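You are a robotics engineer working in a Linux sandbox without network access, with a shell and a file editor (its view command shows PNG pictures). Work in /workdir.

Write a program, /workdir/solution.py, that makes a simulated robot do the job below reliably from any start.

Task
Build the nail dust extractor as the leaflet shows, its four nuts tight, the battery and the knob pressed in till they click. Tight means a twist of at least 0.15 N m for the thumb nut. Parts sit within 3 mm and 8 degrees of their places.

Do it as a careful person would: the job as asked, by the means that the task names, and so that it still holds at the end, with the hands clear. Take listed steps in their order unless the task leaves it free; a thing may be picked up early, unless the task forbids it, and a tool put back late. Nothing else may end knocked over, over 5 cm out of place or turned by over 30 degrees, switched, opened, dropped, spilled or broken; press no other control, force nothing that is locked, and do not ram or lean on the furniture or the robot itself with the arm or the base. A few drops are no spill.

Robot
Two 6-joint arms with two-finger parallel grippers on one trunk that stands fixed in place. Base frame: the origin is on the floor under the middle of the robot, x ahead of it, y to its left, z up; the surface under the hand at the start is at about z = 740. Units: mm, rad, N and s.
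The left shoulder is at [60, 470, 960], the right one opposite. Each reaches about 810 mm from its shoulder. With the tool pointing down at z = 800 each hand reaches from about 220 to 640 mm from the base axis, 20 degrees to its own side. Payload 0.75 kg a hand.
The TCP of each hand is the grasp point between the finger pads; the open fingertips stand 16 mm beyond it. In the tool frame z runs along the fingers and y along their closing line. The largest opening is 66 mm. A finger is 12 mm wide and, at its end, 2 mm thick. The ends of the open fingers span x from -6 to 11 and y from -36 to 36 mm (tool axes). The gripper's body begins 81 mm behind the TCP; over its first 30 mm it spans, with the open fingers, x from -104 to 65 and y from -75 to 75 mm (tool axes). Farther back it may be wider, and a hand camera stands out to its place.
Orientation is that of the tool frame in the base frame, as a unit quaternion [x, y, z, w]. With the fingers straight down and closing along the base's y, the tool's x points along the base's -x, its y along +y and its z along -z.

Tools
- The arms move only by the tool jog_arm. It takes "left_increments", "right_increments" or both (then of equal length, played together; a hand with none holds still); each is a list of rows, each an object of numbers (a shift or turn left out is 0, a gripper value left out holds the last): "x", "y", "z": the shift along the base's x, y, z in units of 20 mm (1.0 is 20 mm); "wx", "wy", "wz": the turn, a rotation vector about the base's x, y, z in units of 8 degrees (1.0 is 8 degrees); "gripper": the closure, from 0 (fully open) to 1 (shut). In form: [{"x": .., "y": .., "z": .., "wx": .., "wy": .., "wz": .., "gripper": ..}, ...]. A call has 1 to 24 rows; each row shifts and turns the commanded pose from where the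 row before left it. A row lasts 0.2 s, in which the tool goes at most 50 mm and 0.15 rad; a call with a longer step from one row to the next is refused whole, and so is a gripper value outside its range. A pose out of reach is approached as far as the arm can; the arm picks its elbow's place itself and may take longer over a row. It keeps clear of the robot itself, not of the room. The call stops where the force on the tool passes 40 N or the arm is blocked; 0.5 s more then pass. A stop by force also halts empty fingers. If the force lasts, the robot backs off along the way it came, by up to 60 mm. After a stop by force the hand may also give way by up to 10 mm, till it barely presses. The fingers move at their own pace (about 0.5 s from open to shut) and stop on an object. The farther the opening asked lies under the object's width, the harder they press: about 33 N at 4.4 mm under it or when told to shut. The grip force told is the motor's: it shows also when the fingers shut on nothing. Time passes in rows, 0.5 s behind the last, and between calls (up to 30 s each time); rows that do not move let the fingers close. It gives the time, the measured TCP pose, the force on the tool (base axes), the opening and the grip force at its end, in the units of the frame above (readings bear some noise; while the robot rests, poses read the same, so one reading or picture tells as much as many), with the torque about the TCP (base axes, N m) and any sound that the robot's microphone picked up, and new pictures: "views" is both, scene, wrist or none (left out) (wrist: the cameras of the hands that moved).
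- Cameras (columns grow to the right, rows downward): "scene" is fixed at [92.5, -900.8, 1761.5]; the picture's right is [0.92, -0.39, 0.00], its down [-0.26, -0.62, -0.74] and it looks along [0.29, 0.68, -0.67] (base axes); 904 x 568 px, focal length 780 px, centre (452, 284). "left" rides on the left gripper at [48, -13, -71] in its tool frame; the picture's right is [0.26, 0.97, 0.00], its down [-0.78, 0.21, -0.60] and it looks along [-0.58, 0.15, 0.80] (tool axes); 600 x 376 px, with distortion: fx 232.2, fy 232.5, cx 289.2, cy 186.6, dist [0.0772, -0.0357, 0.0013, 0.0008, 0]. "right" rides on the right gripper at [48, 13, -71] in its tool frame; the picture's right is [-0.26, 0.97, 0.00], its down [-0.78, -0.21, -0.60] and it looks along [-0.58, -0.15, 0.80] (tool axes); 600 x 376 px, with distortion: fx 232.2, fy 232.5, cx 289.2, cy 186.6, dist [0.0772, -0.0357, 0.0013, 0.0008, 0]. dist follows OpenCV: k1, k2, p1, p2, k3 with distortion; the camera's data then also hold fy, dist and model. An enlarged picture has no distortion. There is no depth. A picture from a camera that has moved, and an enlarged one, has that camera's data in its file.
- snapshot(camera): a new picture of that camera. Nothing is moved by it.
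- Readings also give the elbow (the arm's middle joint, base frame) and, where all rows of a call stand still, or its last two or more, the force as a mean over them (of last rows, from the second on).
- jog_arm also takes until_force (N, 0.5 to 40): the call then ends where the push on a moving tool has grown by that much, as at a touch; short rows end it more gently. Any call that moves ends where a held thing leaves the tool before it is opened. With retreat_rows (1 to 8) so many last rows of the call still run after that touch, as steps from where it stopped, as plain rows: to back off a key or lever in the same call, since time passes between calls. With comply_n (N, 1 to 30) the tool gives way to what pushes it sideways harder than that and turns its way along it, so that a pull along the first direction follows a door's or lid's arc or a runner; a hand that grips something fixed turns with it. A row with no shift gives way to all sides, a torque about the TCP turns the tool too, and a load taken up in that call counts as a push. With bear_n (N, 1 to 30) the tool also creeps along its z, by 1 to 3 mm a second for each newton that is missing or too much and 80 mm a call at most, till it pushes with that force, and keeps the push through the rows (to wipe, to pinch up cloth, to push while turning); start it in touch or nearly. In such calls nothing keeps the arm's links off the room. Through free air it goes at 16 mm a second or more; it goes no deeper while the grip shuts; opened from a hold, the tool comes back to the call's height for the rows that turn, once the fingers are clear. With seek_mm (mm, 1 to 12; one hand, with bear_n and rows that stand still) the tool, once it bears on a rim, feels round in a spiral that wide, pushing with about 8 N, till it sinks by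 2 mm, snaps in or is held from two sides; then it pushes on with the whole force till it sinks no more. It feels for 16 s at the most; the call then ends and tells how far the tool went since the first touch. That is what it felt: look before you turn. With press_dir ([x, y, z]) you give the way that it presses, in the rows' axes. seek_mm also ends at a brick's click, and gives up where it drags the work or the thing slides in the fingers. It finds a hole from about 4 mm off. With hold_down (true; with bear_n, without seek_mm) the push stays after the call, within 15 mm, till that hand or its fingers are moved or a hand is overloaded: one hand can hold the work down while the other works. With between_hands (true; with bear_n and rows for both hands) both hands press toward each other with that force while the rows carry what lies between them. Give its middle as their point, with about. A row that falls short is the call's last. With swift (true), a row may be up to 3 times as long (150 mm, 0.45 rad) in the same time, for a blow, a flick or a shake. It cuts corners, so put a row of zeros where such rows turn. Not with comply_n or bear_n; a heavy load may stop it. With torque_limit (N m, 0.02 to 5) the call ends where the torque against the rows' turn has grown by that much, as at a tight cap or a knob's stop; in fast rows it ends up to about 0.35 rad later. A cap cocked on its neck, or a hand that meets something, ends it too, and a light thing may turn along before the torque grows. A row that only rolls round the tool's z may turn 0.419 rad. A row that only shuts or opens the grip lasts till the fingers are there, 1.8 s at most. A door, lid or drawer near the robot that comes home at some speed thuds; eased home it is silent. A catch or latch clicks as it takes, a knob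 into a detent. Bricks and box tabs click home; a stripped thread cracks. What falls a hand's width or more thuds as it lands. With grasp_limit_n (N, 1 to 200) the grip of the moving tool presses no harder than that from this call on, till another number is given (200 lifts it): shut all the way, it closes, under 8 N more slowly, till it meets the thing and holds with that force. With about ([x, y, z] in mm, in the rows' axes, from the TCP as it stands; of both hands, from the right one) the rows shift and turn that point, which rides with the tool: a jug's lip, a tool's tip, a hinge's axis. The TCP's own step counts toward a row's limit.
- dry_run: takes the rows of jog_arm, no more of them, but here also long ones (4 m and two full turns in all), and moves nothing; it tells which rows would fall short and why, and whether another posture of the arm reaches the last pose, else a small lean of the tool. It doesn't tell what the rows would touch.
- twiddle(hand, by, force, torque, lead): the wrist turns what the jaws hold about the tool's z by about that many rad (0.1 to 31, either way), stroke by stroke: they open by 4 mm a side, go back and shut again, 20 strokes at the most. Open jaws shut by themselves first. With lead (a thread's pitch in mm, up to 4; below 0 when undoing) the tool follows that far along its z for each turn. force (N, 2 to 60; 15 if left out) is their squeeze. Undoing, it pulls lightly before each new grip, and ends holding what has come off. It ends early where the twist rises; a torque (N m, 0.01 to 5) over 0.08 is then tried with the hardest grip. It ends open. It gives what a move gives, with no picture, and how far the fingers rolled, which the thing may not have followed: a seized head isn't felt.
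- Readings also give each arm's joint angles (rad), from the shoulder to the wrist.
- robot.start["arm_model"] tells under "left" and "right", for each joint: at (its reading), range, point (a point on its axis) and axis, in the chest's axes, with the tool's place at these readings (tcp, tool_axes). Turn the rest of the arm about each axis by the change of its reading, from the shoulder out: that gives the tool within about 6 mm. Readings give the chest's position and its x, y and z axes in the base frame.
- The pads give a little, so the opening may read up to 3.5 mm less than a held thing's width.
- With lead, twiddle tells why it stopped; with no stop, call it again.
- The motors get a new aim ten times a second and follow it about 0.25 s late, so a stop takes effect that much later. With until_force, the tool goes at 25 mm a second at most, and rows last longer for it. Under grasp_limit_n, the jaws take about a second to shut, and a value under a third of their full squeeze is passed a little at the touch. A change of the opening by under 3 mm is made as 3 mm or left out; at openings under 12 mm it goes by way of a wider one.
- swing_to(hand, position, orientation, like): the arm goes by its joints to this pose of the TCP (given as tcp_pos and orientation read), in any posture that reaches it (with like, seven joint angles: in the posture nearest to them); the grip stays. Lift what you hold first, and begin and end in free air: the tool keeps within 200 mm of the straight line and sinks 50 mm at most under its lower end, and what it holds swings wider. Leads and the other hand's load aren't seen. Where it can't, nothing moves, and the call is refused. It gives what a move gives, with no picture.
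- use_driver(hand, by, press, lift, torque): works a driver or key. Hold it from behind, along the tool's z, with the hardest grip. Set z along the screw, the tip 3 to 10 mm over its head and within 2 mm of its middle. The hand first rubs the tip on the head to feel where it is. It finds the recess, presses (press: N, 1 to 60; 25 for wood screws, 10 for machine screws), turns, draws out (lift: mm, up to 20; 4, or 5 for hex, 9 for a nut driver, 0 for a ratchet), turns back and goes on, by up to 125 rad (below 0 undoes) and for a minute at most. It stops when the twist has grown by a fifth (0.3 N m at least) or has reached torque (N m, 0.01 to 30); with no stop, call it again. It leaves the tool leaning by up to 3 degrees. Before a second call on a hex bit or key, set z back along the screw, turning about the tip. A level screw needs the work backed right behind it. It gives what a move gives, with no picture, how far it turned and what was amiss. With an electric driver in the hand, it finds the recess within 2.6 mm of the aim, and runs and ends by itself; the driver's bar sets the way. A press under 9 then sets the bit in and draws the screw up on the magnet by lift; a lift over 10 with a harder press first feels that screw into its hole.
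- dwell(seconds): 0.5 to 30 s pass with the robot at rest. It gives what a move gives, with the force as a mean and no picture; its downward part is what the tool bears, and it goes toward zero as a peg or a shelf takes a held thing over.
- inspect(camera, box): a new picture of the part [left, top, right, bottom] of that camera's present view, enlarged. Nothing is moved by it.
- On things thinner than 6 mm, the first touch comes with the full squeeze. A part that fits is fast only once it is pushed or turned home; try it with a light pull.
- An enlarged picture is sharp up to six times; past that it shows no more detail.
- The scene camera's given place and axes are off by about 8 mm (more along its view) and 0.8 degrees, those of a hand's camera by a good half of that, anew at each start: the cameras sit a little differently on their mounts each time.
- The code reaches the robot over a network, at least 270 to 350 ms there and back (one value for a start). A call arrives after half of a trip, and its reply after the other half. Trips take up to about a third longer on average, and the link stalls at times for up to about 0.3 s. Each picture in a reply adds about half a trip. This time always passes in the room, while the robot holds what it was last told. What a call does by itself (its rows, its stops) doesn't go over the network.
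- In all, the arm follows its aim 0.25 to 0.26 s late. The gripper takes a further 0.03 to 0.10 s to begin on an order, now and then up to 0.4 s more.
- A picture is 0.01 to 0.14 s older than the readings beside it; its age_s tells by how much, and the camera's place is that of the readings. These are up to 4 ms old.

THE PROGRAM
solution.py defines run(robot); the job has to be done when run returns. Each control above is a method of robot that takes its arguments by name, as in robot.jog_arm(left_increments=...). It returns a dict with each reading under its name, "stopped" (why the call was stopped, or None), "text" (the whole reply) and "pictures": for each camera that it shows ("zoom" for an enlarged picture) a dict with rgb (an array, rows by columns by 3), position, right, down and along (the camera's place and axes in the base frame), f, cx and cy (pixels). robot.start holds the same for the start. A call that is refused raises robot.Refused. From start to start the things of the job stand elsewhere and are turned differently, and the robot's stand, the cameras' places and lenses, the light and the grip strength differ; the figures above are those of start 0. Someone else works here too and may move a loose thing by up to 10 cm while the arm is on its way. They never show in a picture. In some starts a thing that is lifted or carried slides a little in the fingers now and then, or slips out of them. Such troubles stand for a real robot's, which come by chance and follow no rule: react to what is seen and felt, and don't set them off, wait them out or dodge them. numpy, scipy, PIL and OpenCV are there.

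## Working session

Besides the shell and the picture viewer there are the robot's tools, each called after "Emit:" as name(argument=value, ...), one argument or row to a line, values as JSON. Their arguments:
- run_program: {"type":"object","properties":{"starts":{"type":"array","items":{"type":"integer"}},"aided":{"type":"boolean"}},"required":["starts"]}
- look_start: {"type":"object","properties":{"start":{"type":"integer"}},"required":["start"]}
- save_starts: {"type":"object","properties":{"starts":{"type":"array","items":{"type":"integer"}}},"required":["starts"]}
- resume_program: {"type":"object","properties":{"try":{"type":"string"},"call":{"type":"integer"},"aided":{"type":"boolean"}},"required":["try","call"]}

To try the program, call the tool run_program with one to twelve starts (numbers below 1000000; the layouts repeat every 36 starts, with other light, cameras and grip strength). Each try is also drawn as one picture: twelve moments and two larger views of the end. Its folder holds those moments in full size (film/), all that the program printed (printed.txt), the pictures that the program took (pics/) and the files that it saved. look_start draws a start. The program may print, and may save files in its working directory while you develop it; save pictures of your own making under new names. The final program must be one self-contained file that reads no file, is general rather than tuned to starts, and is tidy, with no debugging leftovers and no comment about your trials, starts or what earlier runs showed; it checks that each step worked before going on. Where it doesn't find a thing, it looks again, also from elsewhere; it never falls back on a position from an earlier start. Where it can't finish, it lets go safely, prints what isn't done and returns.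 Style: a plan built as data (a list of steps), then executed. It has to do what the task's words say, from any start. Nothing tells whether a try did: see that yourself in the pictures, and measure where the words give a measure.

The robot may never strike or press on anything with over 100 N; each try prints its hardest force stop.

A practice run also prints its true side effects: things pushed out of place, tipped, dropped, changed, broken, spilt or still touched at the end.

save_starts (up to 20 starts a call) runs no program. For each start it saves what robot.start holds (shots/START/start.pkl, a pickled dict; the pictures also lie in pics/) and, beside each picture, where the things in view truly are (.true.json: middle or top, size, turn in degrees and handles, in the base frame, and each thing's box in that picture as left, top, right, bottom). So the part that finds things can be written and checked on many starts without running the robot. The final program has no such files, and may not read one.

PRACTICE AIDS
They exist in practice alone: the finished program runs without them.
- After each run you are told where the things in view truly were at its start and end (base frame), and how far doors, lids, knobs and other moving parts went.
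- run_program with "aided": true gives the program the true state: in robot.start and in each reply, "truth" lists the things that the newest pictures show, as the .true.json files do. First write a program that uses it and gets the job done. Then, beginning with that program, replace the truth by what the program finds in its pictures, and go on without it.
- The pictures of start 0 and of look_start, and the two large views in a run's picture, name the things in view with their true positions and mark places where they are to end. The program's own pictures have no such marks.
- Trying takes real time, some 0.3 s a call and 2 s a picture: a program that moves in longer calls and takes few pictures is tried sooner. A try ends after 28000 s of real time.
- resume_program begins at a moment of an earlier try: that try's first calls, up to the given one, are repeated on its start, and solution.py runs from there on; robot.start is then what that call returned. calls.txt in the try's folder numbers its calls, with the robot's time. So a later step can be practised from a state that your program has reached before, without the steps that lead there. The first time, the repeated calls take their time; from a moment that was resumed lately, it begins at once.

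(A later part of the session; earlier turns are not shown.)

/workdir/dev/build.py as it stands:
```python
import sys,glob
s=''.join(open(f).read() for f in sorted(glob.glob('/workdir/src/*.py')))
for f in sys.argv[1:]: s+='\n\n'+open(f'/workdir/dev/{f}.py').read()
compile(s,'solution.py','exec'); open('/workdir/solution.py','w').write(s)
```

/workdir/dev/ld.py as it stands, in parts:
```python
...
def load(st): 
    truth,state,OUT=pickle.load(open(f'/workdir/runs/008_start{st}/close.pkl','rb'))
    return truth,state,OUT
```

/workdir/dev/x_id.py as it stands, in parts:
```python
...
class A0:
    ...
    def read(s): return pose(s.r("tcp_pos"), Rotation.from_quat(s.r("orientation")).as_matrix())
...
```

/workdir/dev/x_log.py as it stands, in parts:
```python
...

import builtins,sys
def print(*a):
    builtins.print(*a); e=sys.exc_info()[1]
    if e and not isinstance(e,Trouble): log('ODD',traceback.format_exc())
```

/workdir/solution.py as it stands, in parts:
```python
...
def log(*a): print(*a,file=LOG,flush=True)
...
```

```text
truly, at the start (base frame, mm): extractor housing middle [460.0, 0.0, 784.0], turned -90.0 degrees; fan damper middle [586.0, 189.0, 747.0], turned 92.0 degrees; frame spacer middle [375.0, 270.0, 753.0], turned 168.0 degrees; fan damper middle [480.0, 427.0, 753.0], turned -137.0 degrees; frame spacer middle [262.0, 419.0, 745.0], turned 93.0 degrees; fan damper middle [370.0, 153.0, 753.0], turned -71.0 degrees; frame spacer middle [314.0, 213.0, 753.0], turned -81.0 degrees; fan damper middle [275.0, 373.0, 745.0], turned -42.0 degrees; frame spacer middle [375.0, 501.0, 745.0], turned 141.0 degrees; extractor fan middle [540.0, 337.0, 760.0], turned -3.0 degrees; filter frame middle [495.0, 188.0, 759.0], turned -178.0 degrees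; filter cassette middle [485.0, -486.0, 750.0], turned -124.0 degrees; filter cassette middle [574.0, -462.0, 755.0], turned 160.0 degrees; extractor grille middle [502.0, -223.0, 763.0], turned -90.0 degrees; wrist rest middle [346.0, -427.0, 763.0], turned 66.0 degrees; thumb nut middle [607.0, -76.0, 747.0], turned 176.0 degrees
truly, at the end (base frame, mm): extractor housing middle [460.0, 0.0, 784.0], turned -90.0 degrees; fan damper middle [586.0, 189.0, 747.0], turned 92.0 degrees; frame spacer middle [375.0, 270.0, 753.0], turned 168.0 degrees; fan damper middle [480.0, 427.0, 753.0], turned -137.0 degrees; frame spacer middle [262.0, 419.0, 745.0], turned 93.0 degrees; fan damper middle [370.0, 153.0, 753.0], turned -71.0 degrees; frame spacer middle [314.0, 213.0, 753.0], turned -81.0 degrees; fan damper middle [275.0, 373.0, 745.0], turned -42.0 degrees; frame spacer middle [375.0, 501.0, 745.0], turned 141.0 degrees; extractor fan middle [540.0, 337.0, 760.0], turned -3.0 degrees; filter frame middle [495.0, 188.0, 759.0], turned -178.0 degrees; filter cassette middle [485.0, -486.0, 750.0], turned -124.0 degrees; filter cassette middle [574.0, -462.0, 755.0], turned 160.0 degrees; extractor grille middle [502.0, -223.0, 763.0], turned -90.0 degrees; wrist rest middle [346.0, -427.0, 763.0], turned 66.0 degrees; thumb nut middle [607.0, -76.0, 747.0], turned 176.0 degrees
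.persist("the calibration", lambda: calibrate(self.bench), self.clear_hands)
                                            ~~~~~~~~~^^^^^^^^^^^^
  File "solution.py", line 1311, in calibrate
    arm.anchor()
    ~~~~~~~~~~^^
  File "solution.py", line 2518, in g
    if before: before(self,*a,**k)
               ~~~~~~^^^^^^^^^^^^^
  File "solution.py", line 2564, in <lambda>
    wrap(Arm,'anchor',lambda s: log('   anchor',PX.n,s.side,s.error[:3]),lambda s,r: log('   anchored',s.adrift,s.error[:3]))
                                ~~~^^^^^^^^^^^^^^^^^^^^^^^^^^^^^^^^^^^^^
  File "solution.py", line 2442, in log
    def log(*a): print(*a,file=LOG,flush=True)
                 ~~~~~^^^^^^^^^^^^^^^^^^^^^^^^
TypeError: print() got an unexpected keyword argument 'file'

During handling of the above exception, another exception occurred:

Traceback (most recent call last):
  File "solution.py", line 2492, in run
    try: main(PX)
         ~~~~^^^^
  File "solution.py", line 2578, in main
    w=Builder(P); w.prepare(); checkpoint(P,w,'00'); TRACE[0]=1
                  ~~~~~~~~~^^
  File "solution.py", line 2249, in prepare
    self.persist("the calibration", lambda: calibrate(self.bench), self.clear_hands)
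    ~~~~~~~~~~~~^^^^^^^^^^^^^^^^^^^^^^^^^^^^^^^^^^^^^^^^^^^^^^^^^^^^^^^^^^^^^^^^^^^^
  File "solution.py", line 2245, in persist
    print("%s: %s" % (name, trouble))
    ~~~~~^^^^^^^^^^^^^^^^^^^^^^^^^^^^
  File "solution.py", line 2574, in print
    if e and not isinstance(e,Trouble): log('ODD',traceback.format_exc())
                                        ~~~^^^^^^^^^^^^^^^^^^^^^^^^^^^^^^
  File "solution.py", line 2442, in log
    def log(*a): print(*a,file=LOG,flush=True)
                 ~~~~~^^^^^^^^^^^^^^^^^^^^^^^^
TypeError: print() got an unexpected keyword argument 'file'

During handling of the above exception, another exception occurred:

Traceback (most recent call last):
  File "solution.py", line 2493, in run
    except Exception: log(traceback.format_exc()); print(traceback.format_exc()[-300:])
                      ~~~^^^^^^^^^^^^^^^^^^^^^^^^
  File "solution.py", line 2442, in log
    def log(*a): print(*a,file=LOG,flush=True)
                 ~~~~~^^^^^^^^^^^^^^^^^^^^^^^^
TypeError: print() got an unexpected keyword argument 'file'

start 80: the program crashed; ended at 0 s after 0 calls; force stops 0; side effects: none; picture: runs/036_start80/film.png
truly, at the start (base frame, mm): extractor housing middle [469.0, 93.0, 784.0], turned -86.0 degrees; fan damper middle [271.0, 265.0, 745.0], turned 83.0 degrees; frame spacer middle [291.0, 425.0, 745.0], turned -12.0 degrees; fan damper middle [620.0, 230.0, 745.0], turned -4.0 degrees; frame spacer middle [379.0, 231.0, 745.0], turned 132.0 degrees; fan damper middle [486.0, 577.0, 745.0], turned 24.0 degrees; frame spacer middle [328.0, 431.0, 753.0], turned -62.0 degrees; frame spacer middle [659.0, 300.0, 745.0], turned -99.0 degrees; extractor fan middle [325.0, 532.0, 759.0], turned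 177.0 degrees; filter frame middle [501.0, 373.0, 759.0], turned 115.0 degrees; filter cassette middle [451.0, -350.0, 756.0], turned -150.0 degrees; filter cassette middle [581.0, -350.0, 756.0], turned 162.0 degrees; extractor grille middle [502.0, -123.0, 763.0], turned -90.0 degrees; wrist rest middle [344.0, -241.0, 763.0], turned -90.0 degrees; thumb nut middle [300.0, -10.0, 747.0], turned 48.0 degrees; thumb nut middle [325.0, 75.0, 747.0], turned -126.0 degrees
truly, at the end (base frame, mm): extractor housing middle [469.0, 93.0, 784.0], turned -86.0 degrees; fan damper middle [271.0, 265.0, 745.0], turned 83.0 degrees; frame spacer middle [291.0, 425.0, 745.0], turned -12.0 degrees; fan damper middle [620.0, 230.0, 745.0], turned -4.0 degrees; frame spacer middle [379.0, 231.0, 745.0], turned 132.0 degrees; fan damper middle [486.0, 577.0, 745.0], turned 24.0 degrees; frame spacer middle [328.0, 431.0, 753.0], turned -62.0 degrees; frame spacer middle [659.0, 300.0, 745.0], turned -99.0 degrees; extractor fan middle [325.0, 532.0, 759.0], turned 177.0 degrees; filter frame middle [501.0, 373.0, 759.0], turned 115.0 degrees; filter cassette middle [451.0, -350.0, 756.0], turned -150.0 degrees; filter cassette middle [581.0, -350.0, 756.0], turned 162.0 degrees; extractor grille middle [502.0, -123.0, 763.0], turned -90.0 degrees; wrist rest middle [344.0, -241.0, 763.0], turned -90.0 degrees; thumb nut middle [300.0, -10.0, 747.0], turned 48.0 degrees; thumb nut middle [325.0, 75.0, 747.0], turned -126.0 degrees
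.persist("the calibration", lambda: calibrate(self.bench), self.clear_hands)
                                            ~~~~~~~~~^^^^^^^^^^^^
  File "solution.py", line 1311, in calibrate
    arm.anchor()
    ~~~~~~~~~~^^
  File "solution.py", line 2518, in g
    if before: before(self,*a,**k)
               ~~~~~~^^^^^^^^^^^^^
  File "solution.py", line 2564, in <lambda>
    wrap(Arm,'anchor',lambda s: log('   anchor',PX.n,s.side,s.error[:3]),lambda s,r: log('   anchored',s.adrift,s.error[:3]))
                                ~~~^^^^^^^^^^^^^^^^^^^^^^^^^^^^^^^^^^^^^
  File "solution.py", line 2442, in log
    def log(*a): print(*a,file=LOG,flush=True)
                 ~~~~~^^^^^^^^^^^^^^^^^^^^^^^^
TypeError: print() got an unexpected keyword argument 'file'

During handling of the above exception, another exception occurred:

Traceback (most recent call last):
  File "solution.py", line 2492, in run
    try: main(PX)
         ~~~~^^^^
  File "solution.py", line 2578, in main
    w=Builder(P); w.prepare(); checkpoint(P,w,'00'); TRACE[0]=1
                  ~~~~~~~~~^^
  File "solution.py", line 2249, in prepare
    self.persist("the calibration", lambda: calibrate(self.bench), self.clear_hands)
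    ~~~~~~~~~~~~^^^^^^^^^^^^^^^^^^^^^^^^^^^^^^^^^^^^^^^^^^^^^^^^^^^^^^^^^^^^^^^^^^^^
  File "solution.py", line 2245, in persist
    print("%s: %s" % (name, trouble))
    ~~~~~^^^^^^^^^^^^^^^^^^^^^^^^^^^^
  File "solution.py", line 2574, in print
    if e and not isinstance(e,Trouble): log('ODD',traceback.format_exc())
                                        ~~~^^^^^^^^^^^^^^^^^^^^^^^^^^^^^^
  File "solution.py", line 2442, in log
    def log(*a): print(*a,file=LOG,flush=True)
                 ~~~~~^^^^^^^^^^^^^^^^^^^^^^^^
TypeError: print() got an unexpected keyword argument 'file'

During handling of the above exception, another exception occurred:

Traceback (most recent call last):
  File "solution.py", line 2493, in run
    except Exception: log(traceback.format_exc()); print(traceback.format_exc()[-300:])
                      ~~~^^^^^^^^^^^^^^^^^^^^^^^^
  File "solution.py", line 2442, in log
    def log(*a): print(*a,file=LOG,flush=True)
                 ~~~~~^^^^^^^^^^^^^^^^^^^^^^^^
TypeError: print() got an unexpected keyword argument 'file'

start 81: the program crashed; ended at 0 s after 0 calls; force stops 0; side effects: none; picture: runs/036_start81/film.png
truly, at the start (base frame, mm): extractor housing middle [443.0, 97.0, 784.0], turned -89.0 degrees; fan damper middle [279.0, 342.0, 745.0], turned -143.0 degrees; frame spacer middle [287.0, 464.0, 745.0], turned 68.0 degrees; fan damper middle [392.0, 592.0, 745.0], turned 150.0 degrees; frame spacer middle [414.0, 459.0, 753.0], turned 83.0 degrees; fan damper middle [281.0, 172.0, 745.0], turned 161.0 degrees; frame spacer middle [588.0, 179.0, 745.0], turned 147.0 degrees; fan damper middle [584.0, 441.0, 753.0], turned -80.0 degrees; frame spacer middle [273.0, 285.0, 745.0], turned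 61.0 degrees; extractor fan middle [492.0, 545.0, 759.0], turned 180.0 degrees; filter frame middle [480.0, 307.0, 759.0], turned -121.0 degrees; filter cassette middle [679.0, -400.0, 750.0], turned 94.0 degrees; filter cassette middle [541.0, -287.0, 758.0], turned -113.0 degrees; extractor grille middle [502.0, -123.0, 763.0], turned -90.0 degrees; wrist rest middle [338.0, -286.0, 763.0], turned -103.0 degrees; thumb nut middle [288.0, 40.0, 747.0], turned 138.0 degrees
truly, at the end (base frame, mm): extractor housing middle [443.0, 97.0, 784.0], turned -89.0 degrees; fan damper middle [279.0, 342.0, 745.0], turned -143.0 degrees; frame spacer middle [287.0, 464.0, 745.0], turned 68.0 degrees; fan damper middle [392.0, 592.0, 745.0], turned 150.0 degrees; frame spacer middle [414.0, 459.0, 753.0], turned 83.0 degrees; fan damper middle [281.0, 172.0, 745.0], turned 161.0 degrees; frame spacer middle [588.0, 179.0, 745.0], turned 147.0 degrees; fan damper middle [584.0, 441.0, 753.0], turned -80.0 degrees; frame spacer middle [273.0, 285.0, 745.0], turned 61.0 degrees; extractor fan middle [492.0, 545.0, 759.0], turned 180.0 degrees; filter frame middle [480.0, 307.0, 759.0], turned -121.0 degrees; filter cassette middle [679.0, -400.0, 750.0], turned 94.0 degrees; filter cassette middle [541.0, -287.0, 758.0], turned -113.0 degrees; extractor grille middle [502.0, -123.0, 763.0], turned -90.0 degrees; wrist rest middle [338.0, -286.0, 763.0], turned -103.0 degrees; thumb nut middle [288.0, 40.0, 747.0], turned 138.0 degrees
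.persist("the calibration", lambda: calibrate(self.bench), self.clear_hands)
                                            ~~~~~~~~~^^^^^^^^^^^^
  File "solution.py", line 1311, in calibrate
    arm.anchor()
    ~~~~~~~~~~^^
  File "solution.py", line 2518, in g
    if before: before(self,*a,**k)
               ~~~~~~^^^^^^^^^^^^^
  File "solution.py", line 2564, in <lambda>
    wrap(Arm,'anchor',lambda s: log('   anchor',PX.n,s.side,s.error[:3]),lambda s,r: log('   anchored',s.adrift,s.error[:3]))
                                ~~~^^^^^^^^^^^^^^^^^^^^^^^^^^^^^^^^^^^^^
  File "solution.py", line 2442, in log
    def log(*a): print(*a,file=LOG,flush=True)
                 ~~~~~^^^^^^^^^^^^^^^^^^^^^^^^
TypeError: print() got an unexpected keyword argument 'file'

During handling of the above exception, another exception occurred:

Traceback (most recent call last):
  File "solution.py", line 2492, in run
    try: main(PX)
         ~~~~^^^^
  File "solution.py", line 2578, in main
    w=Builder(P); w.prepare(); checkpoint(P,w,'00'); TRACE[0]=1
                  ~~~~~~~~~^^
  File "solution.py", line 2249, in prepare
    self.persist("the calibration", lambda: calibrate(self.bench), self.clear_hands)
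    ~~~~~~~~~~~~^^^^^^^^^^^^^^^^^^^^^^^^^^^^^^^^^^^^^^^^^^^^^^^^^^^^^^^^^^^^^^^^^^^^
  File "solution.py", line 2245, in persist
    print("%s: %s" % (name, trouble))
    ~~~~~^^^^^^^^^^^^^^^^^^^^^^^^^^^^
  File "solution.py", line 2574, in print
    if e and not isinstance(e,Trouble): log('ODD',traceback.format_exc())
                                        ~~~^^^^^^^^^^^^^^^^^^^^^^^^^^^^^^
  File "solution.py", line 2442, in log
    def log(*a): print(*a,file=LOG,flush=True)
                 ~~~~~^^^^^^^^^^^^^^^^^^^^^^^^
TypeError: print() got an unexpected keyword argument 'file'

During handling of the above exception, another exception occurred:

Traceback (most recent call last):
  File "solution.py", line 2493, in run
    except Exception: log(traceback.format_exc()); print(traceback.format_exc()[-300:])
                      ~~~^^^^^^^^^^^^^^^^^^^^^^^^
  File "solution.py", line 2442, in log
    def log(*a): print(*a,file=LOG,flush=True)
                 ~~~~~^^^^^^^^^^^^^^^^^^^^^^^^
TypeError: print() got an unexpected keyword argument 'file'

start 82: the program crashed; ended at 0 s after 0 calls; force stops 0; side effects: none; picture: runs/036_start82/film.png
truly, at the start (base frame, mm): extractor housing middle [502.0, -3.0, 784.0], turned 88.0 degrees; fan damper middle [259.0, 323.0, 745.0], turned -173.0 degrees; frame spacer middle [264.0, 248.0, 745.0], turned -110.0 degrees; fan damper middle [293.0, 317.0, 745.0], turned -172.0 degrees; frame spacer middle [277.0, 443.0, 745.0], turned 27.0 degrees; fan damper middle [394.0, 287.0, 753.0], turned 61.0 degrees; frame spacer middle [369.0, 447.0, 753.0], turned 8.0 degrees; fan damper middle [326.0, 53.0, 745.0], turned 13.0 degrees; frame spacer middle [282.0, 404.0, 745.0], turned 75.0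 degrees; extractor fan middle [511.0, 495.0, 758.0], turned 12.0 degrees; filter frame middle [531.0, 244.0, 759.0], turned -85.0 degrees; filter cassette middle [481.0, -496.0, 750.0], turned 54.0 degrees; filter cassette middle [615.0, -390.0, 755.0], turned -97.0 degrees; extractor grille middle [502.0, -223.0, 763.0], turned -90.0 degrees; wrist rest middle [344.0, -341.0, 763.0], turned -90.0 degrees; thumb nut middle [290.0, -116.0, 747.0], turned -155.0 degrees
truly, at the end (base frame, mm): extractor housing middle [502.0, -3.0, 784.0], turned 88.0 degrees; fan damper middle [259.0, 323.0, 745.0], turned -173.0 degrees; frame spacer middle [264.0, 248.0, 745.0], turned -110.0 degrees; fan damper middle [293.0, 317.0, 745.0], turned -172.0 degrees; frame spacer middle [277.0, 443.0, 745.0], turned 27.0 degrees; fan damper middle [394.0, 287.0, 753.0], turned 61.0 degrees; frame spacer middle [369.0, 447.0, 753.0], turned 8.0 degrees; fan damper middle [326.0, 53.0, 745.0], turned 13.0 degrees; frame spacer middle [282.0, 404.0, 745.0], turned 75.0 degrees; extractor fan middle [511.0, 495.0, 758.0], turned 12.0 degrees; filter frame middle [531.0, 244.0, 759.0], turned -85.0 degrees; filter cassette middle [481.0, -496.0, 750.0], turned 54.0 degrees; filter cassette middle [615.0, -390.0, 755.0], turned -97.0 degrees; extractor grille middle [502.0, -223.0, 763.0], turned -90.0 degrees; wrist rest middle [344.0, -341.0, 763.0], turned -90.0 degrees; thumb nut middle [290.0, -116.0, 747.0], turned -155.0 degrees
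.persist("the calibration", lambda: calibrate(self.bench), self.clear_hands)
                                            ~~~~~~~~~^^^^^^^^^^^^
  File "solution.py", line 1311, in calibrate
    arm.anchor()
    ~~~~~~~~~~^^
  File "solution.py", line 2518, in g
    if before: before(self,*a,**k)
               ~~~~~~^^^^^^^^^^^^^
  File "solution.py", line 2564, in <lambda>
    wrap(Arm,'anchor',lambda s: log('   anchor',PX.n,s.side,s.error[:3]),lambda s,r: log('   anchored',s.adrift,s.error[:3]))
                                ~~~^^^^^^^^^^^^^^^^^^^^^^^^^^^^^^^^^^^^^
  File "solution.py", line 2442, in log
    def log(*a): print(*a,file=LOG,flush=True)
                 ~~~~~^^^^^^^^^^^^^^^^^^^^^^^^
TypeError: print() got an unexpected keyword argument 'file'

During handling of the above exception, another exception occurred:

Traceback (most recent call last):
  File "solution.py", line 2492, in run
    try: main(PX)
         ~~~~^^^^
  File "solution.py", line 2578, in main
    w=Builder(P); w.prepare(); checkpoint(P,w,'00'); TRACE[0]=1
                  ~~~~~~~~~^^
  File "solution.py", line 2249, in prepare
    self.persist("the calibration", lambda: calibrate(self.bench), self.clear_hands)
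    ~~~~~~~~~~~~^^^^^^^^^^^^^^^^^^^^^^^^^^^^^^^^^^^^^^^^^^^^^^^^^^^^^^^^^^^^^^^^^^^^
  File "solution.py", line 2245, in persist
    print("%s: %s" % (name, trouble))
    ~~~~~^^^^^^^^^^^^^^^^^^^^^^^^^^^^
  File "solution.py", line 2574, in print
    if e and not isinstance(e,Trouble): log('ODD',traceback.format_exc())
                                        ~~~^^^^^^^^^^^^^^^^^^^^^^^^^^^^^^
  File "solution.py", line 2442, in log
    def log(*a): print(*a,file=LOG,flush=True)
                 ~~~~~^^^^^^^^^^^^^^^^^^^^^^^^
TypeError: print() got an unexpected keyword argument 'file'

During handling of the above exception, another exception occurred:

Traceback (most recent call last):
  File "solution.py", line 2493, in run
    except Exception: log(traceback.format_exc()); print(traceback.format_exc()[-300:])
                      ~~~^^^^^^^^^^^^^^^^^^^^^^^^
  File "solution.py", line 2442, in log
    def log(*a): print(*a,file=LOG,flush=True)
                 ~~~~~^^^^^^^^^^^^^^^^^^^^^^^^
TypeError: print() got an unexpected keyword argument 'file'

start 83: the program crashed; ended at 0 s after 0 calls; force stops 0; side effects: none; picture: runs/036_start83/film.png
truly, at the start (base frame, mm): extractor housing middle [510.0, 50.0, 784.0], turned -90.0 degrees; fan damper middle [335.0, 423.0, 745.0], turned -105.0 degrees; frame spacer middle [450.0, 247.0, 753.0], turned 6.0 degrees; fan damper middle [317.0, 124.0, 745.0], turned -133.0 degrees; frame spacer middle [393.0, 572.0, 745.0], turned 55.0 degrees; fan damper middle [332.0, 261.0, 745.0], turned 130.0 degrees; frame spacer middle [361.0, 167.0, 745.0], turned -175.0 degrees; extractor fan middle [562.0, 407.0, 760.0], turned -91.0 degrees; filter frame middle [560.0, 263.0, 759.0], turned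 -91.0 degrees; filter cassette middle [593.0, -370.0, 758.0], turned -2.0 degrees; filter cassette middle [316.0, -309.0, 750.0], turned -179.0 degrees; extractor grille middle [604.0, -158.0, 763.0], turned -178.0 degrees; wrist rest middle [423.0, -411.0, 761.0], turned -111.0 degrees; thumb nut middle [321.0, -145.0, 747.0], turned 48.0 degrees; thumb nut middle [406.0, -228.0, 755.0], turned 20.0 degrees; thumb nut middle [349.0, 65.0, 747.0], turned -66.0 degrees
truly, at the end (base frame, mm): extractor housing middle [510.0, 50.0, 784.0], turned -90.0 degrees; fan damper middle [335.0, 423.0, 745.0], turned -105.0 degrees; frame spacer middle [450.0, 247.0, 753.0], turned 6.0 degrees; fan damper middle [317.0, 124.0, 745.0], turned -133.0 degrees; frame spacer middle [393.0, 572.0, 745.0], turned 55.0 degrees; fan damper middle [332.0, 261.0, 745.0], turned 130.0 degrees; frame spacer middle [361.0, 167.0, 745.0], turned -175.0 degrees; extractor fan middle [562.0, 407.0, 760.0], turned -91.0 degrees; filter frame middle [560.0, 263.0, 759.0], turned -91.0 degrees; filter cassette middle [593.0, -370.0, 758.0], turned -2.0 degrees; filter cassette middle [316.0, -309.0, 750.0], turned -179.0 degrees; extractor grille middle [604.0, -158.0, 763.0], turned -178.0 degrees; wrist rest middle [423.0, -411.0, 761.0], turned -111.0 degrees; thumb nut middle [321.0, -145.0, 747.0], turned 48.0 degrees; thumb nut middle [406.0, -228.0, 755.0], turned 20.0 degrees; thumb nut middle [349.0, 65.0, 747.0], turned -66.0 degrees
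.persist("the calibration", lambda: calibrate(self.bench), self.clear_hands)
                                            ~~~~~~~~~^^^^^^^^^^^^
  File "solution.py", line 1311, in calibrate
    arm.anchor()
    ~~~~~~~~~~^^
  File "solution.py", line 2518, in g
    if before: before(self,*a,**k)
               ~~~~~~^^^^^^^^^^^^^
  File "solution.py", line 2564, in <lambda>
    wrap(Arm,'anchor',lambda s: log('   anchor',PX.n,s.side,s.error[:3]),lambda s,r: log('   anchored',s.adrift,s.error[:3]))
                                ~~~^^^^^^^^^^^^^^^^^^^^^^^^^^^^^^^^^^^^^
  File "solution.py", line 2442, in log
    def log(*a): print(*a,file=LOG,flush=True)
                 ~~~~~^^^^^^^^^^^^^^^^^^^^^^^^
TypeError: print() got an unexpected keyword argument 'file'

During handling of the above exception, another exception occurred:

Traceback (most recent call last):
  File "solution.py", line 2492, in run
    try: main(PX)
         ~~~~^^^^
  File "solution.py", line 2578, in main
    w=Builder(P); w.prepare(); checkpoint(P,w,'00'); TRACE[0]=1
                  ~~~~~~~~~^^
  File "solution.py", line 2249, in prepare
    self.persist("the calibration", lambda: calibrate(self.bench), self.clear_hands)
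    ~~~~~~~~~~~~^^^^^^^^^^^^^^^^^^^^^^^^^^^^^^^^^^^^^^^^^^^^^^^^^^^^^^^^^^^^^^^^^^^^
  File "solution.py", line 2245, in persist
    print("%s: %s" % (name, trouble))
    ~~~~~^^^^^^^^^^^^^^^^^^^^^^^^^^^^
  File "solution.py", line 2574, in print
    if e and not isinstance(e,Trouble): log('ODD',traceback.format_exc())
                                        ~~~^^^^^^^^^^^^^^^^^^^^^^^^^^^^^^
  File "solution.py", line 2442, in log
    def log(*a): print(*a,file=LOG,flush=True)
                 ~~~~~^^^^^^^^^^^^^^^^^^^^^^^^
TypeError: print() got an unexpected keyword argument 'file'

During handling of the above exception, another exception occurred:

Traceback (most recent call last):
  File "solution.py", line 2493, in run
    except Exception: log(traceback.format_exc()); print(traceback.format_exc()[-300:])
                      ~~~^^^^^^^^^^^^^^^^^^^^^^^^
  File "solution.py", line 2442, in log
    def log(*a): print(*a,file=LOG,flush=True)
                 ~~~~~^^^^^^^^^^^^^^^^^^^^^^^^
TypeError: print() got an unexpected keyword argument 'file'

start 93: the program crashed; ended at 0 s after 0 calls; force stops 0; side effects: none; picture: runs/036_start93/film.png
truly, at the start (base frame, mm): extractor housing middle [516.0, 158.0, 784.0], turned -93.0 degrees; fan damper middle [395.0, 359.0, 753.0], turned -148.0 degrees; frame spacer middle [370.0, 160.0, 745.0], turned -61.0 degrees; fan damper middle [436.0, 439.0, 753.0], turned 105.0 degrees; frame spacer middle [336.0, 327.0, 745.0], turned -77.0 degrees; fan damper middle [332.0, 220.0, 745.0], turned -42.0 degrees; frame spacer middle [337.0, 581.0, 745.0], turned -55.0 degrees; fan damper middle [325.0, 476.0, 745.0], turned 47.0 degrees; frame spacer middle [353.0, 390.0, 745.0], turned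 -57.0 degrees; extractor fan middle [548.0, 575.0, 760.0], turned 1.0 degrees; filter frame middle [554.0, 401.0, 759.0], turned -106.0 degrees; filter cassette middle [475.0, -367.0, 750.0], turned -78.0 degrees; filter cassette middle [593.0, -319.0, 755.0], turned 178.0 degrees; extractor grille middle [589.0, -83.0, 763.0], turned -97.0 degrees; wrist rest middle [381.0, -236.0, 763.0], turned -70.0 degrees; thumb nut middle [412.0, -78.0, 755.0], turned -58.0 degrees
truly, at the end (base frame, mm): extractor housing middle [516.0, 158.0, 784.0], turned -93.0 degrees; fan damper middle [395.0, 359.0, 753.0], turned -148.0 degrees; frame spacer middle [370.0, 160.0, 745.0], turned -61.0 degrees; fan damper middle [436.0, 439.0, 753.0], turned 105.0 degrees; frame spacer middle [336.0, 327.0, 745.0], turned -77.0 degrees; fan damper middle [332.0, 220.0, 745.0], turned -42.0 degrees; frame spacer middle [337.0, 581.0, 745.0], turned -55.0 degrees; fan damper middle [325.0, 476.0, 745.0], turned 47.0 degrees; frame spacer middle [353.0, 390.0, 745.0], turned -57.0 degrees; extractor fan middle [548.0, 575.0, 760.0], turned 1.0 degrees; filter frame middle [554.0, 401.0, 759.0], turned -106.0 degrees; filter cassette middle [475.0, -367.0, 750.0], turned -78.0 degrees; filter cassette middle [593.0, -319.0, 755.0], turned 178.0 degrees; extractor grille middle [589.0, -83.0, 763.0], turned -97.0 degrees; wrist rest middle [381.0, -236.0, 763.0], turned -70.0 degrees; thumb nut middle [412.0, -78.0, 755.0], turned -58.0 degrees
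.persist("the calibration", lambda: calibrate(self.bench), self.clear_hands)
                                            ~~~~~~~~~^^^^^^^^^^^^
  File "solution.py", line 1311, in calibrate
    arm.anchor()
    ~~~~~~~~~~^^
  File "solution.py", line 2518, in g
    if before: before(self,*a,**k)
               ~~~~~~^^^^^^^^^^^^^
  File "solution.py", line 2564, in <lambda>
    wrap(Arm,'anchor',lambda s: log('   anchor',PX.n,s.side,s.error[:3]),lambda s,r: log('   anchored',s.adrift,s.error[:3]))
                                ~~~^^^^^^^^^^^^^^^^^^^^^^^^^^^^^^^^^^^^^
  File "solution.py", line 2442, in log
    def log(*a): print(*a,file=LOG,flush=True)
                 ~~~~~^^^^^^^^^^^^^^^^^^^^^^^^
TypeError: print() got an unexpected keyword argument 'file'

During handling of the above exception, another exception occurred:

Traceback (most recent call last):
  File "solution.py", line 2492, in run
    try: main(PX)
         ~~~~^^^^
  File "solution.py", line 2578, in main
    w=Builder(P); w.prepare(); checkpoint(P,w,'00'); TRACE[0]=1
                  ~~~~~~~~~^^
  File "solution.py", line 2249, in prepare
    self.persist("the calibration", lambda: calibrate(self.bench), self.clear_hands)
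    ~~~~~~~~~~~~^^^^^^^^^^^^^^^^^^^^^^^^^^^^^^^^^^^^^^^^^^^^^^^^^^^^^^^^^^^^^^^^^^^^
  File "solution.py", line 2245, in persist
    print("%s: %s" % (name, trouble))
    ~~~~~^^^^^^^^^^^^^^^^^^^^^^^^^^^^
  File "solution.py", line 2574, in print
    if e and not isinstance(e,Trouble): log('ODD',traceback.format_exc())
                                        ~~~^^^^^^^^^^^^^^^^^^^^^^^^^^^^^^
  File "solution.py", line 2442, in log
    def log(*a): print(*a,file=LOG,flush=True)
                 ~~~~~^^^^^^^^^^^^^^^^^^^^^^^^
TypeError: print() got an unexpected keyword argument 'file'

During handling of the above exception, another exception occurred:

Traceback (most recent call last):
  File "solution.py", line 2493, in run
    except Exception: log(traceback.format_exc()); print(traceback.format_exc()[-300:])
                      ~~~^^^^^^^^^^^^^^^^^^^^^^^^
  File "solution.py", line 2442, in log
    def log(*a): print(*a,file=LOG,flush=True)
                 ~~~~~^^^^^^^^^^^^^^^^^^^^^^^^
TypeError: print() got an unexpected keyword argument 'file'

start 100: the program crashed; ended at 0 s after 0 calls; force stops 0; side effects: none; picture: runs/036_start100/film.png
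truly, at the start (base frame, mm): extractor housing middle [510.0, 150.0, 784.0], turned -90.0 degrees; fan damper middle [373.0, 258.0, 745.0], turned -130.0 degrees; fan damper middle [458.0, 587.0, 753.0], turned 99.0 degrees; frame spacer middle [310.0, 286.0, 745.0], turned -37.0 degrees; fan damper middle [389.0, 452.0, 753.0], turned 110.0 degrees; frame spacer middle [315.0, 153.0, 745.0], turned -47.0 degrees; fan damper middle [334.0, 378.0, 745.0], turned -22.0 degrees; frame spacer middle [338.0, 430.0, 745.0], turned 55.0 degrees; extractor fan middle [660.0, 518.0, 759.0], turned 8.0 degrees; filter frame middle [555.0, 374.0, 759.0], turned -91.0 degrees; filter cassette middle [539.0, -356.0, 750.0], turned -13.0 degrees; filter cassette middle [670.0, -362.0, 750.0], turned 23.0 degrees; extractor grille middle [552.0, -73.0, 763.0], turned -90.0 degrees; wrist rest middle [394.0, -191.0, 763.0], turned -90.0 degrees; thumb nut middle [333.0, -89.0, 747.0], turned 152.0 degrees; thumb nut middle [362.0, 142.0, 747.0], turned -86.0 degrees
truly, at the end (base frame, mm): extractor housing middle [510.0, 150.0, 784.0], turned -90.0 degrees; fan damper middle [373.0, 258.0, 745.0], turned -130.0 degrees; fan damper middle [458.0, 587.0, 753.0], turned 99.0 degrees; frame spacer middle [310.0, 286.0, 745.0], turned -37.0 degrees; fan damper middle [389.0, 452.0, 753.0], turned 110.0 degrees; frame spacer middle [315.0, 153.0, 745.0], turned -47.0 degrees; fan damper middle [334.0, 378.0, 745.0], turned -22.0 degrees; frame spacer middle [338.0, 430.0, 745.0], turned 55.0 degrees; extractor fan middle [660.0, 518.0, 759.0], turned 8.0 degrees; filter frame middle [555.0, 374.0, 759.0], turned -91.0 degrees; filter cassette middle [539.0, -356.0, 750.0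], turned -13.0 degrees; filter cassette middle [670.0, -362.0, 750.0], turned 23.0 degrees; extractor grille middle [552.0, -73.0, 763.0], turned -90.0 degrees; wrist rest middle [394.0, -191.0, 763.0], turned -90.0 degrees; thumb nut middle [333.0, -89.0, 747.0], turned 152.0 degrees; thumb nut middle [362.0, 142.0, 747.0], turned -86.0 degrees
.persist("the calibration", lambda: calibrate(self.bench), self.clear_hands)
                                            ~~~~~~~~~^^^^^^^^^^^^
  File "solution.py", line 1311, in calibrate
    arm.anchor()
    ~~~~~~~~~~^^
  File "solution.py", line 2518, in g
    if before: before(self,*a,**k)
               ~~~~~~^^^^^^^^^^^^^
  File "solution.py", line 2564, in <lambda>
    wrap(Arm,'anchor',lambda s: log('   anchor',PX.n,s.side,s.error[:3]),lambda s,r: log('   anchored',s.adrift,s.error[:3]))
                                ~~~^^^^^^^^^^^^^^^^^^^^^^^^^^^^^^^^^^^^^
  File "solution.py", line 2442, in log
    def log(*a): print(*a,file=LOG,flush=True)
                 ~~~~~^^^^^^^^^^^^^^^^^^^^^^^^
TypeError: print() got an unexpected keyword argument 'file'

During handling of the above exception, another exception occurred:

Traceback (most recent call last):
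  File "solution.py", line 2492, in run
    try: main(PX)
         ~~~~^^^^
  File "solution.py", line 2578, in main
    w=Builder(P); w.prepare(); checkpoint(P,w,'00'); TRACE[0]=1
                  ~~~~~~~~~^^
  File "solution.py", line 2249, in prepare
    self.persist("the calibration", lambda: calibrate(self.bench), self.clear_hands)
    ~~~~~~~~~~~~^^^^^^^^^^^^^^^^^^^^^^^^^^^^^^^^^^^^^^^^^^^^^^^^^^^^^^^^^^^^^^^^^^^^
  File "solution.py", line 2245, in persist
    print("%s: %s" % (name, trouble))
    ~~~~~^^^^^^^^^^^^^^^^^^^^^^^^^^^^
  File "solution.py", line 2574, in print
    if e and not isinstance(e,Trouble): log('ODD',traceback.format_exc())
                                        ~~~^^^^^^^^^^^^^^^^^^^^^^^^^^^^^^
  File "solution.py", line 2442, in log
    def log(*a): print(*a,file=LOG,flush=True)
                 ~~~~~^^^^^^^^^^^^^^^^^^^^^^^^
TypeError: print() got an unexpected keyword argument 'file'

During handling of the above exception, another exception occurred:

Traceback (most recent call last):
  File "solution.py", line 2493, in run
    except Exception: log(traceback.format_exc()); print(traceback.format_exc()[-300:])
                      ~~~^^^^^^^^^^^^^^^^^^^^^^^^
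  File "solution.py", line 2442, in log
    def log(*a): print(*a,file=LOG,flush=True)
                 ~~~~~^^^^^^^^^^^^^^^^^^^^^^^^
TypeError: print() got an unexpected keyword argument 'file'
```

```bash
cd /workdir && python - <<'E'
s=open('/workdir/dev/x_log.py').read()
s=s[:s.index('import builtins,sys')]+'''import builtins,sys
def print(*a,**k):
    builtins.print(*a,**k); e=sys.exc_info()[1]
    if e and not k and not isinstance(e,Trouble): log('ODD',traceback.format_exc())
'''
open('/workdir/dev/x_log.py','w').write(s)
E
cat > dev/smoke.py <<'E'
# runs solution.py against a robot that only echoes the start: catches crashes in start-up and in the give-up path
import os,pickle,runpy,tempfile
start=pickle.load(open('/workdir/shots/0/start.pkl','rb'))
class R:
    class Refused(Exception): pass
    n=0
    def __init__(s): s.start=start
    def __getattr__(s,name):
        def call(**k):
            s.n+=1
            if s.n>12: return dict(start,stopped='smoke',text='')
            return dict(start,stopped=None,text='',pictures=dict(start['pictures'],zoom=start['pictures']['left']))
        return call
os.chdir(tempfile.mkdtemp()); r=R(); runpy.run_path('/workdir/solution.py')['run'](r); print('smoke ok',r.n)
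E
python dev/build.py && python dev/smoke.py 2>&1 | tail -4 | cut -c1-200; python dev/build.py harness x_log x_full && python dev/smoke.py 2>&1 | tail -3 | cut -c1-200
```

```text
the calibration: smoke
the calibration: smoke
Stopped, as the calibration failed 9 times. Not done: the damper at 52, 52; the damper at 52, -52; the damper at -52, 52; the damper at -52, -52; the fan at 0, 0; the spacer at 52, 52; the spacer at 5
smoke ok 23
<run_path>.Trouble: the calibration failed 9 times

smoke ok 21
```

```bash
cd /workdir && ls && ls runs | tail -5 && wc -l src/*.py && diff -r src src_036 && echo same
```

```text
dev
log.txt
old
out
pics
runs
shots
solution.py
src
src_027
src_028
src_029
src_030
src_031
src_033
src_034
src_035
src_036
start0
036_start80
036_start81
036_start82
036_start83
036_start93
   171 src/a_geometry.py
   329 src/b_arm.py
   297 src/c_vision.py
   227 src/d_parts.py
    70 src/e_calibration.py
   149 src/f_bench.py
   138 src/g_survey.py
   164 src/h_finder.py
   411 src/i_planner.py
   225 src/j_worker.py
   255 src/k_builder.py
  2436 total
same
```

```bash
cd /workdir && cat dev/build.py && python dev/smoke.py | tail -3 | cut -c1-200
```

```text
import sys,glob
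s=''.join(open(f).read() for f in sorted(glob.glob('/workdir/src/*.py')))
for f in sys.argv[1:]: s+='\n\n'+open(f'/workdir/dev/{f}.py').read()
compile(s,'solution.py','exec'); open('/workdir/solution.py','w').write(s)
<run_path>.Trouble: the calibration failed 9 times

smoke ok 21
```

```bash
cd /workdir && python dev/build.py harness x_log x_full && python dev/smoke.py | tail -3 | cut -c1-200; cat dev/smoke.py; cat dev/x_full.py
```

```text
<run_path>.Trouble: the calibration failed 9 times

smoke ok 21
# runs solution.py against a robot that only echoes the start: catches crashes in start-up and in the give-up path
import os,pickle,runpy,tempfile
start=pickle.load(open('/workdir/shots/0/start.pkl','rb'))
class R:
    class Refused(Exception): pass
    n=0
    def __init__(s): s.start=start
    def __getattr__(s,name):
        def call(**k):
            s.n+=1
            if s.n>12: return dict(start,stopped='smoke',text='')
            return dict(start,stopped=None,text='',pictures=dict(start['pictures'],zoom=start['pictures']['left']))
        return call
os.chdir(tempfile.mkdtemp()); r=R(); runpy.run_path('/workdir/solution.py')['run'](r); print('smoke ok',r.n)
def main(P):
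    w=Builder(P); w.prepare(); checkpoint(P,w,'00'); TRACE[0]=1
    log('housing',w.bench.housing[:3,3],np.degrees(yaw_of(w.bench.housing)),'props',len(w.bench.props),'things',len(w.bench.things))
    failed=[]
    for part in (range(13),[13],[14],[15],[16],[17],[18],[19]):
        if failed and failed[0]==0 and part[0]<17: continue
        try: do_steps(P,w,part)
        except Exception:
            log(traceback.format_exc()); failed.append(part[0]); w.bench.__dict__.pop('real',None)
            try: w.clear_hands()
            except Trouble: pass
    print('FAILED %s'%failed if failed else 'DONE')
    w.finish(); log('END real %.0f cpu %.0f'%(time.time()-T0,time.process_time()))
```

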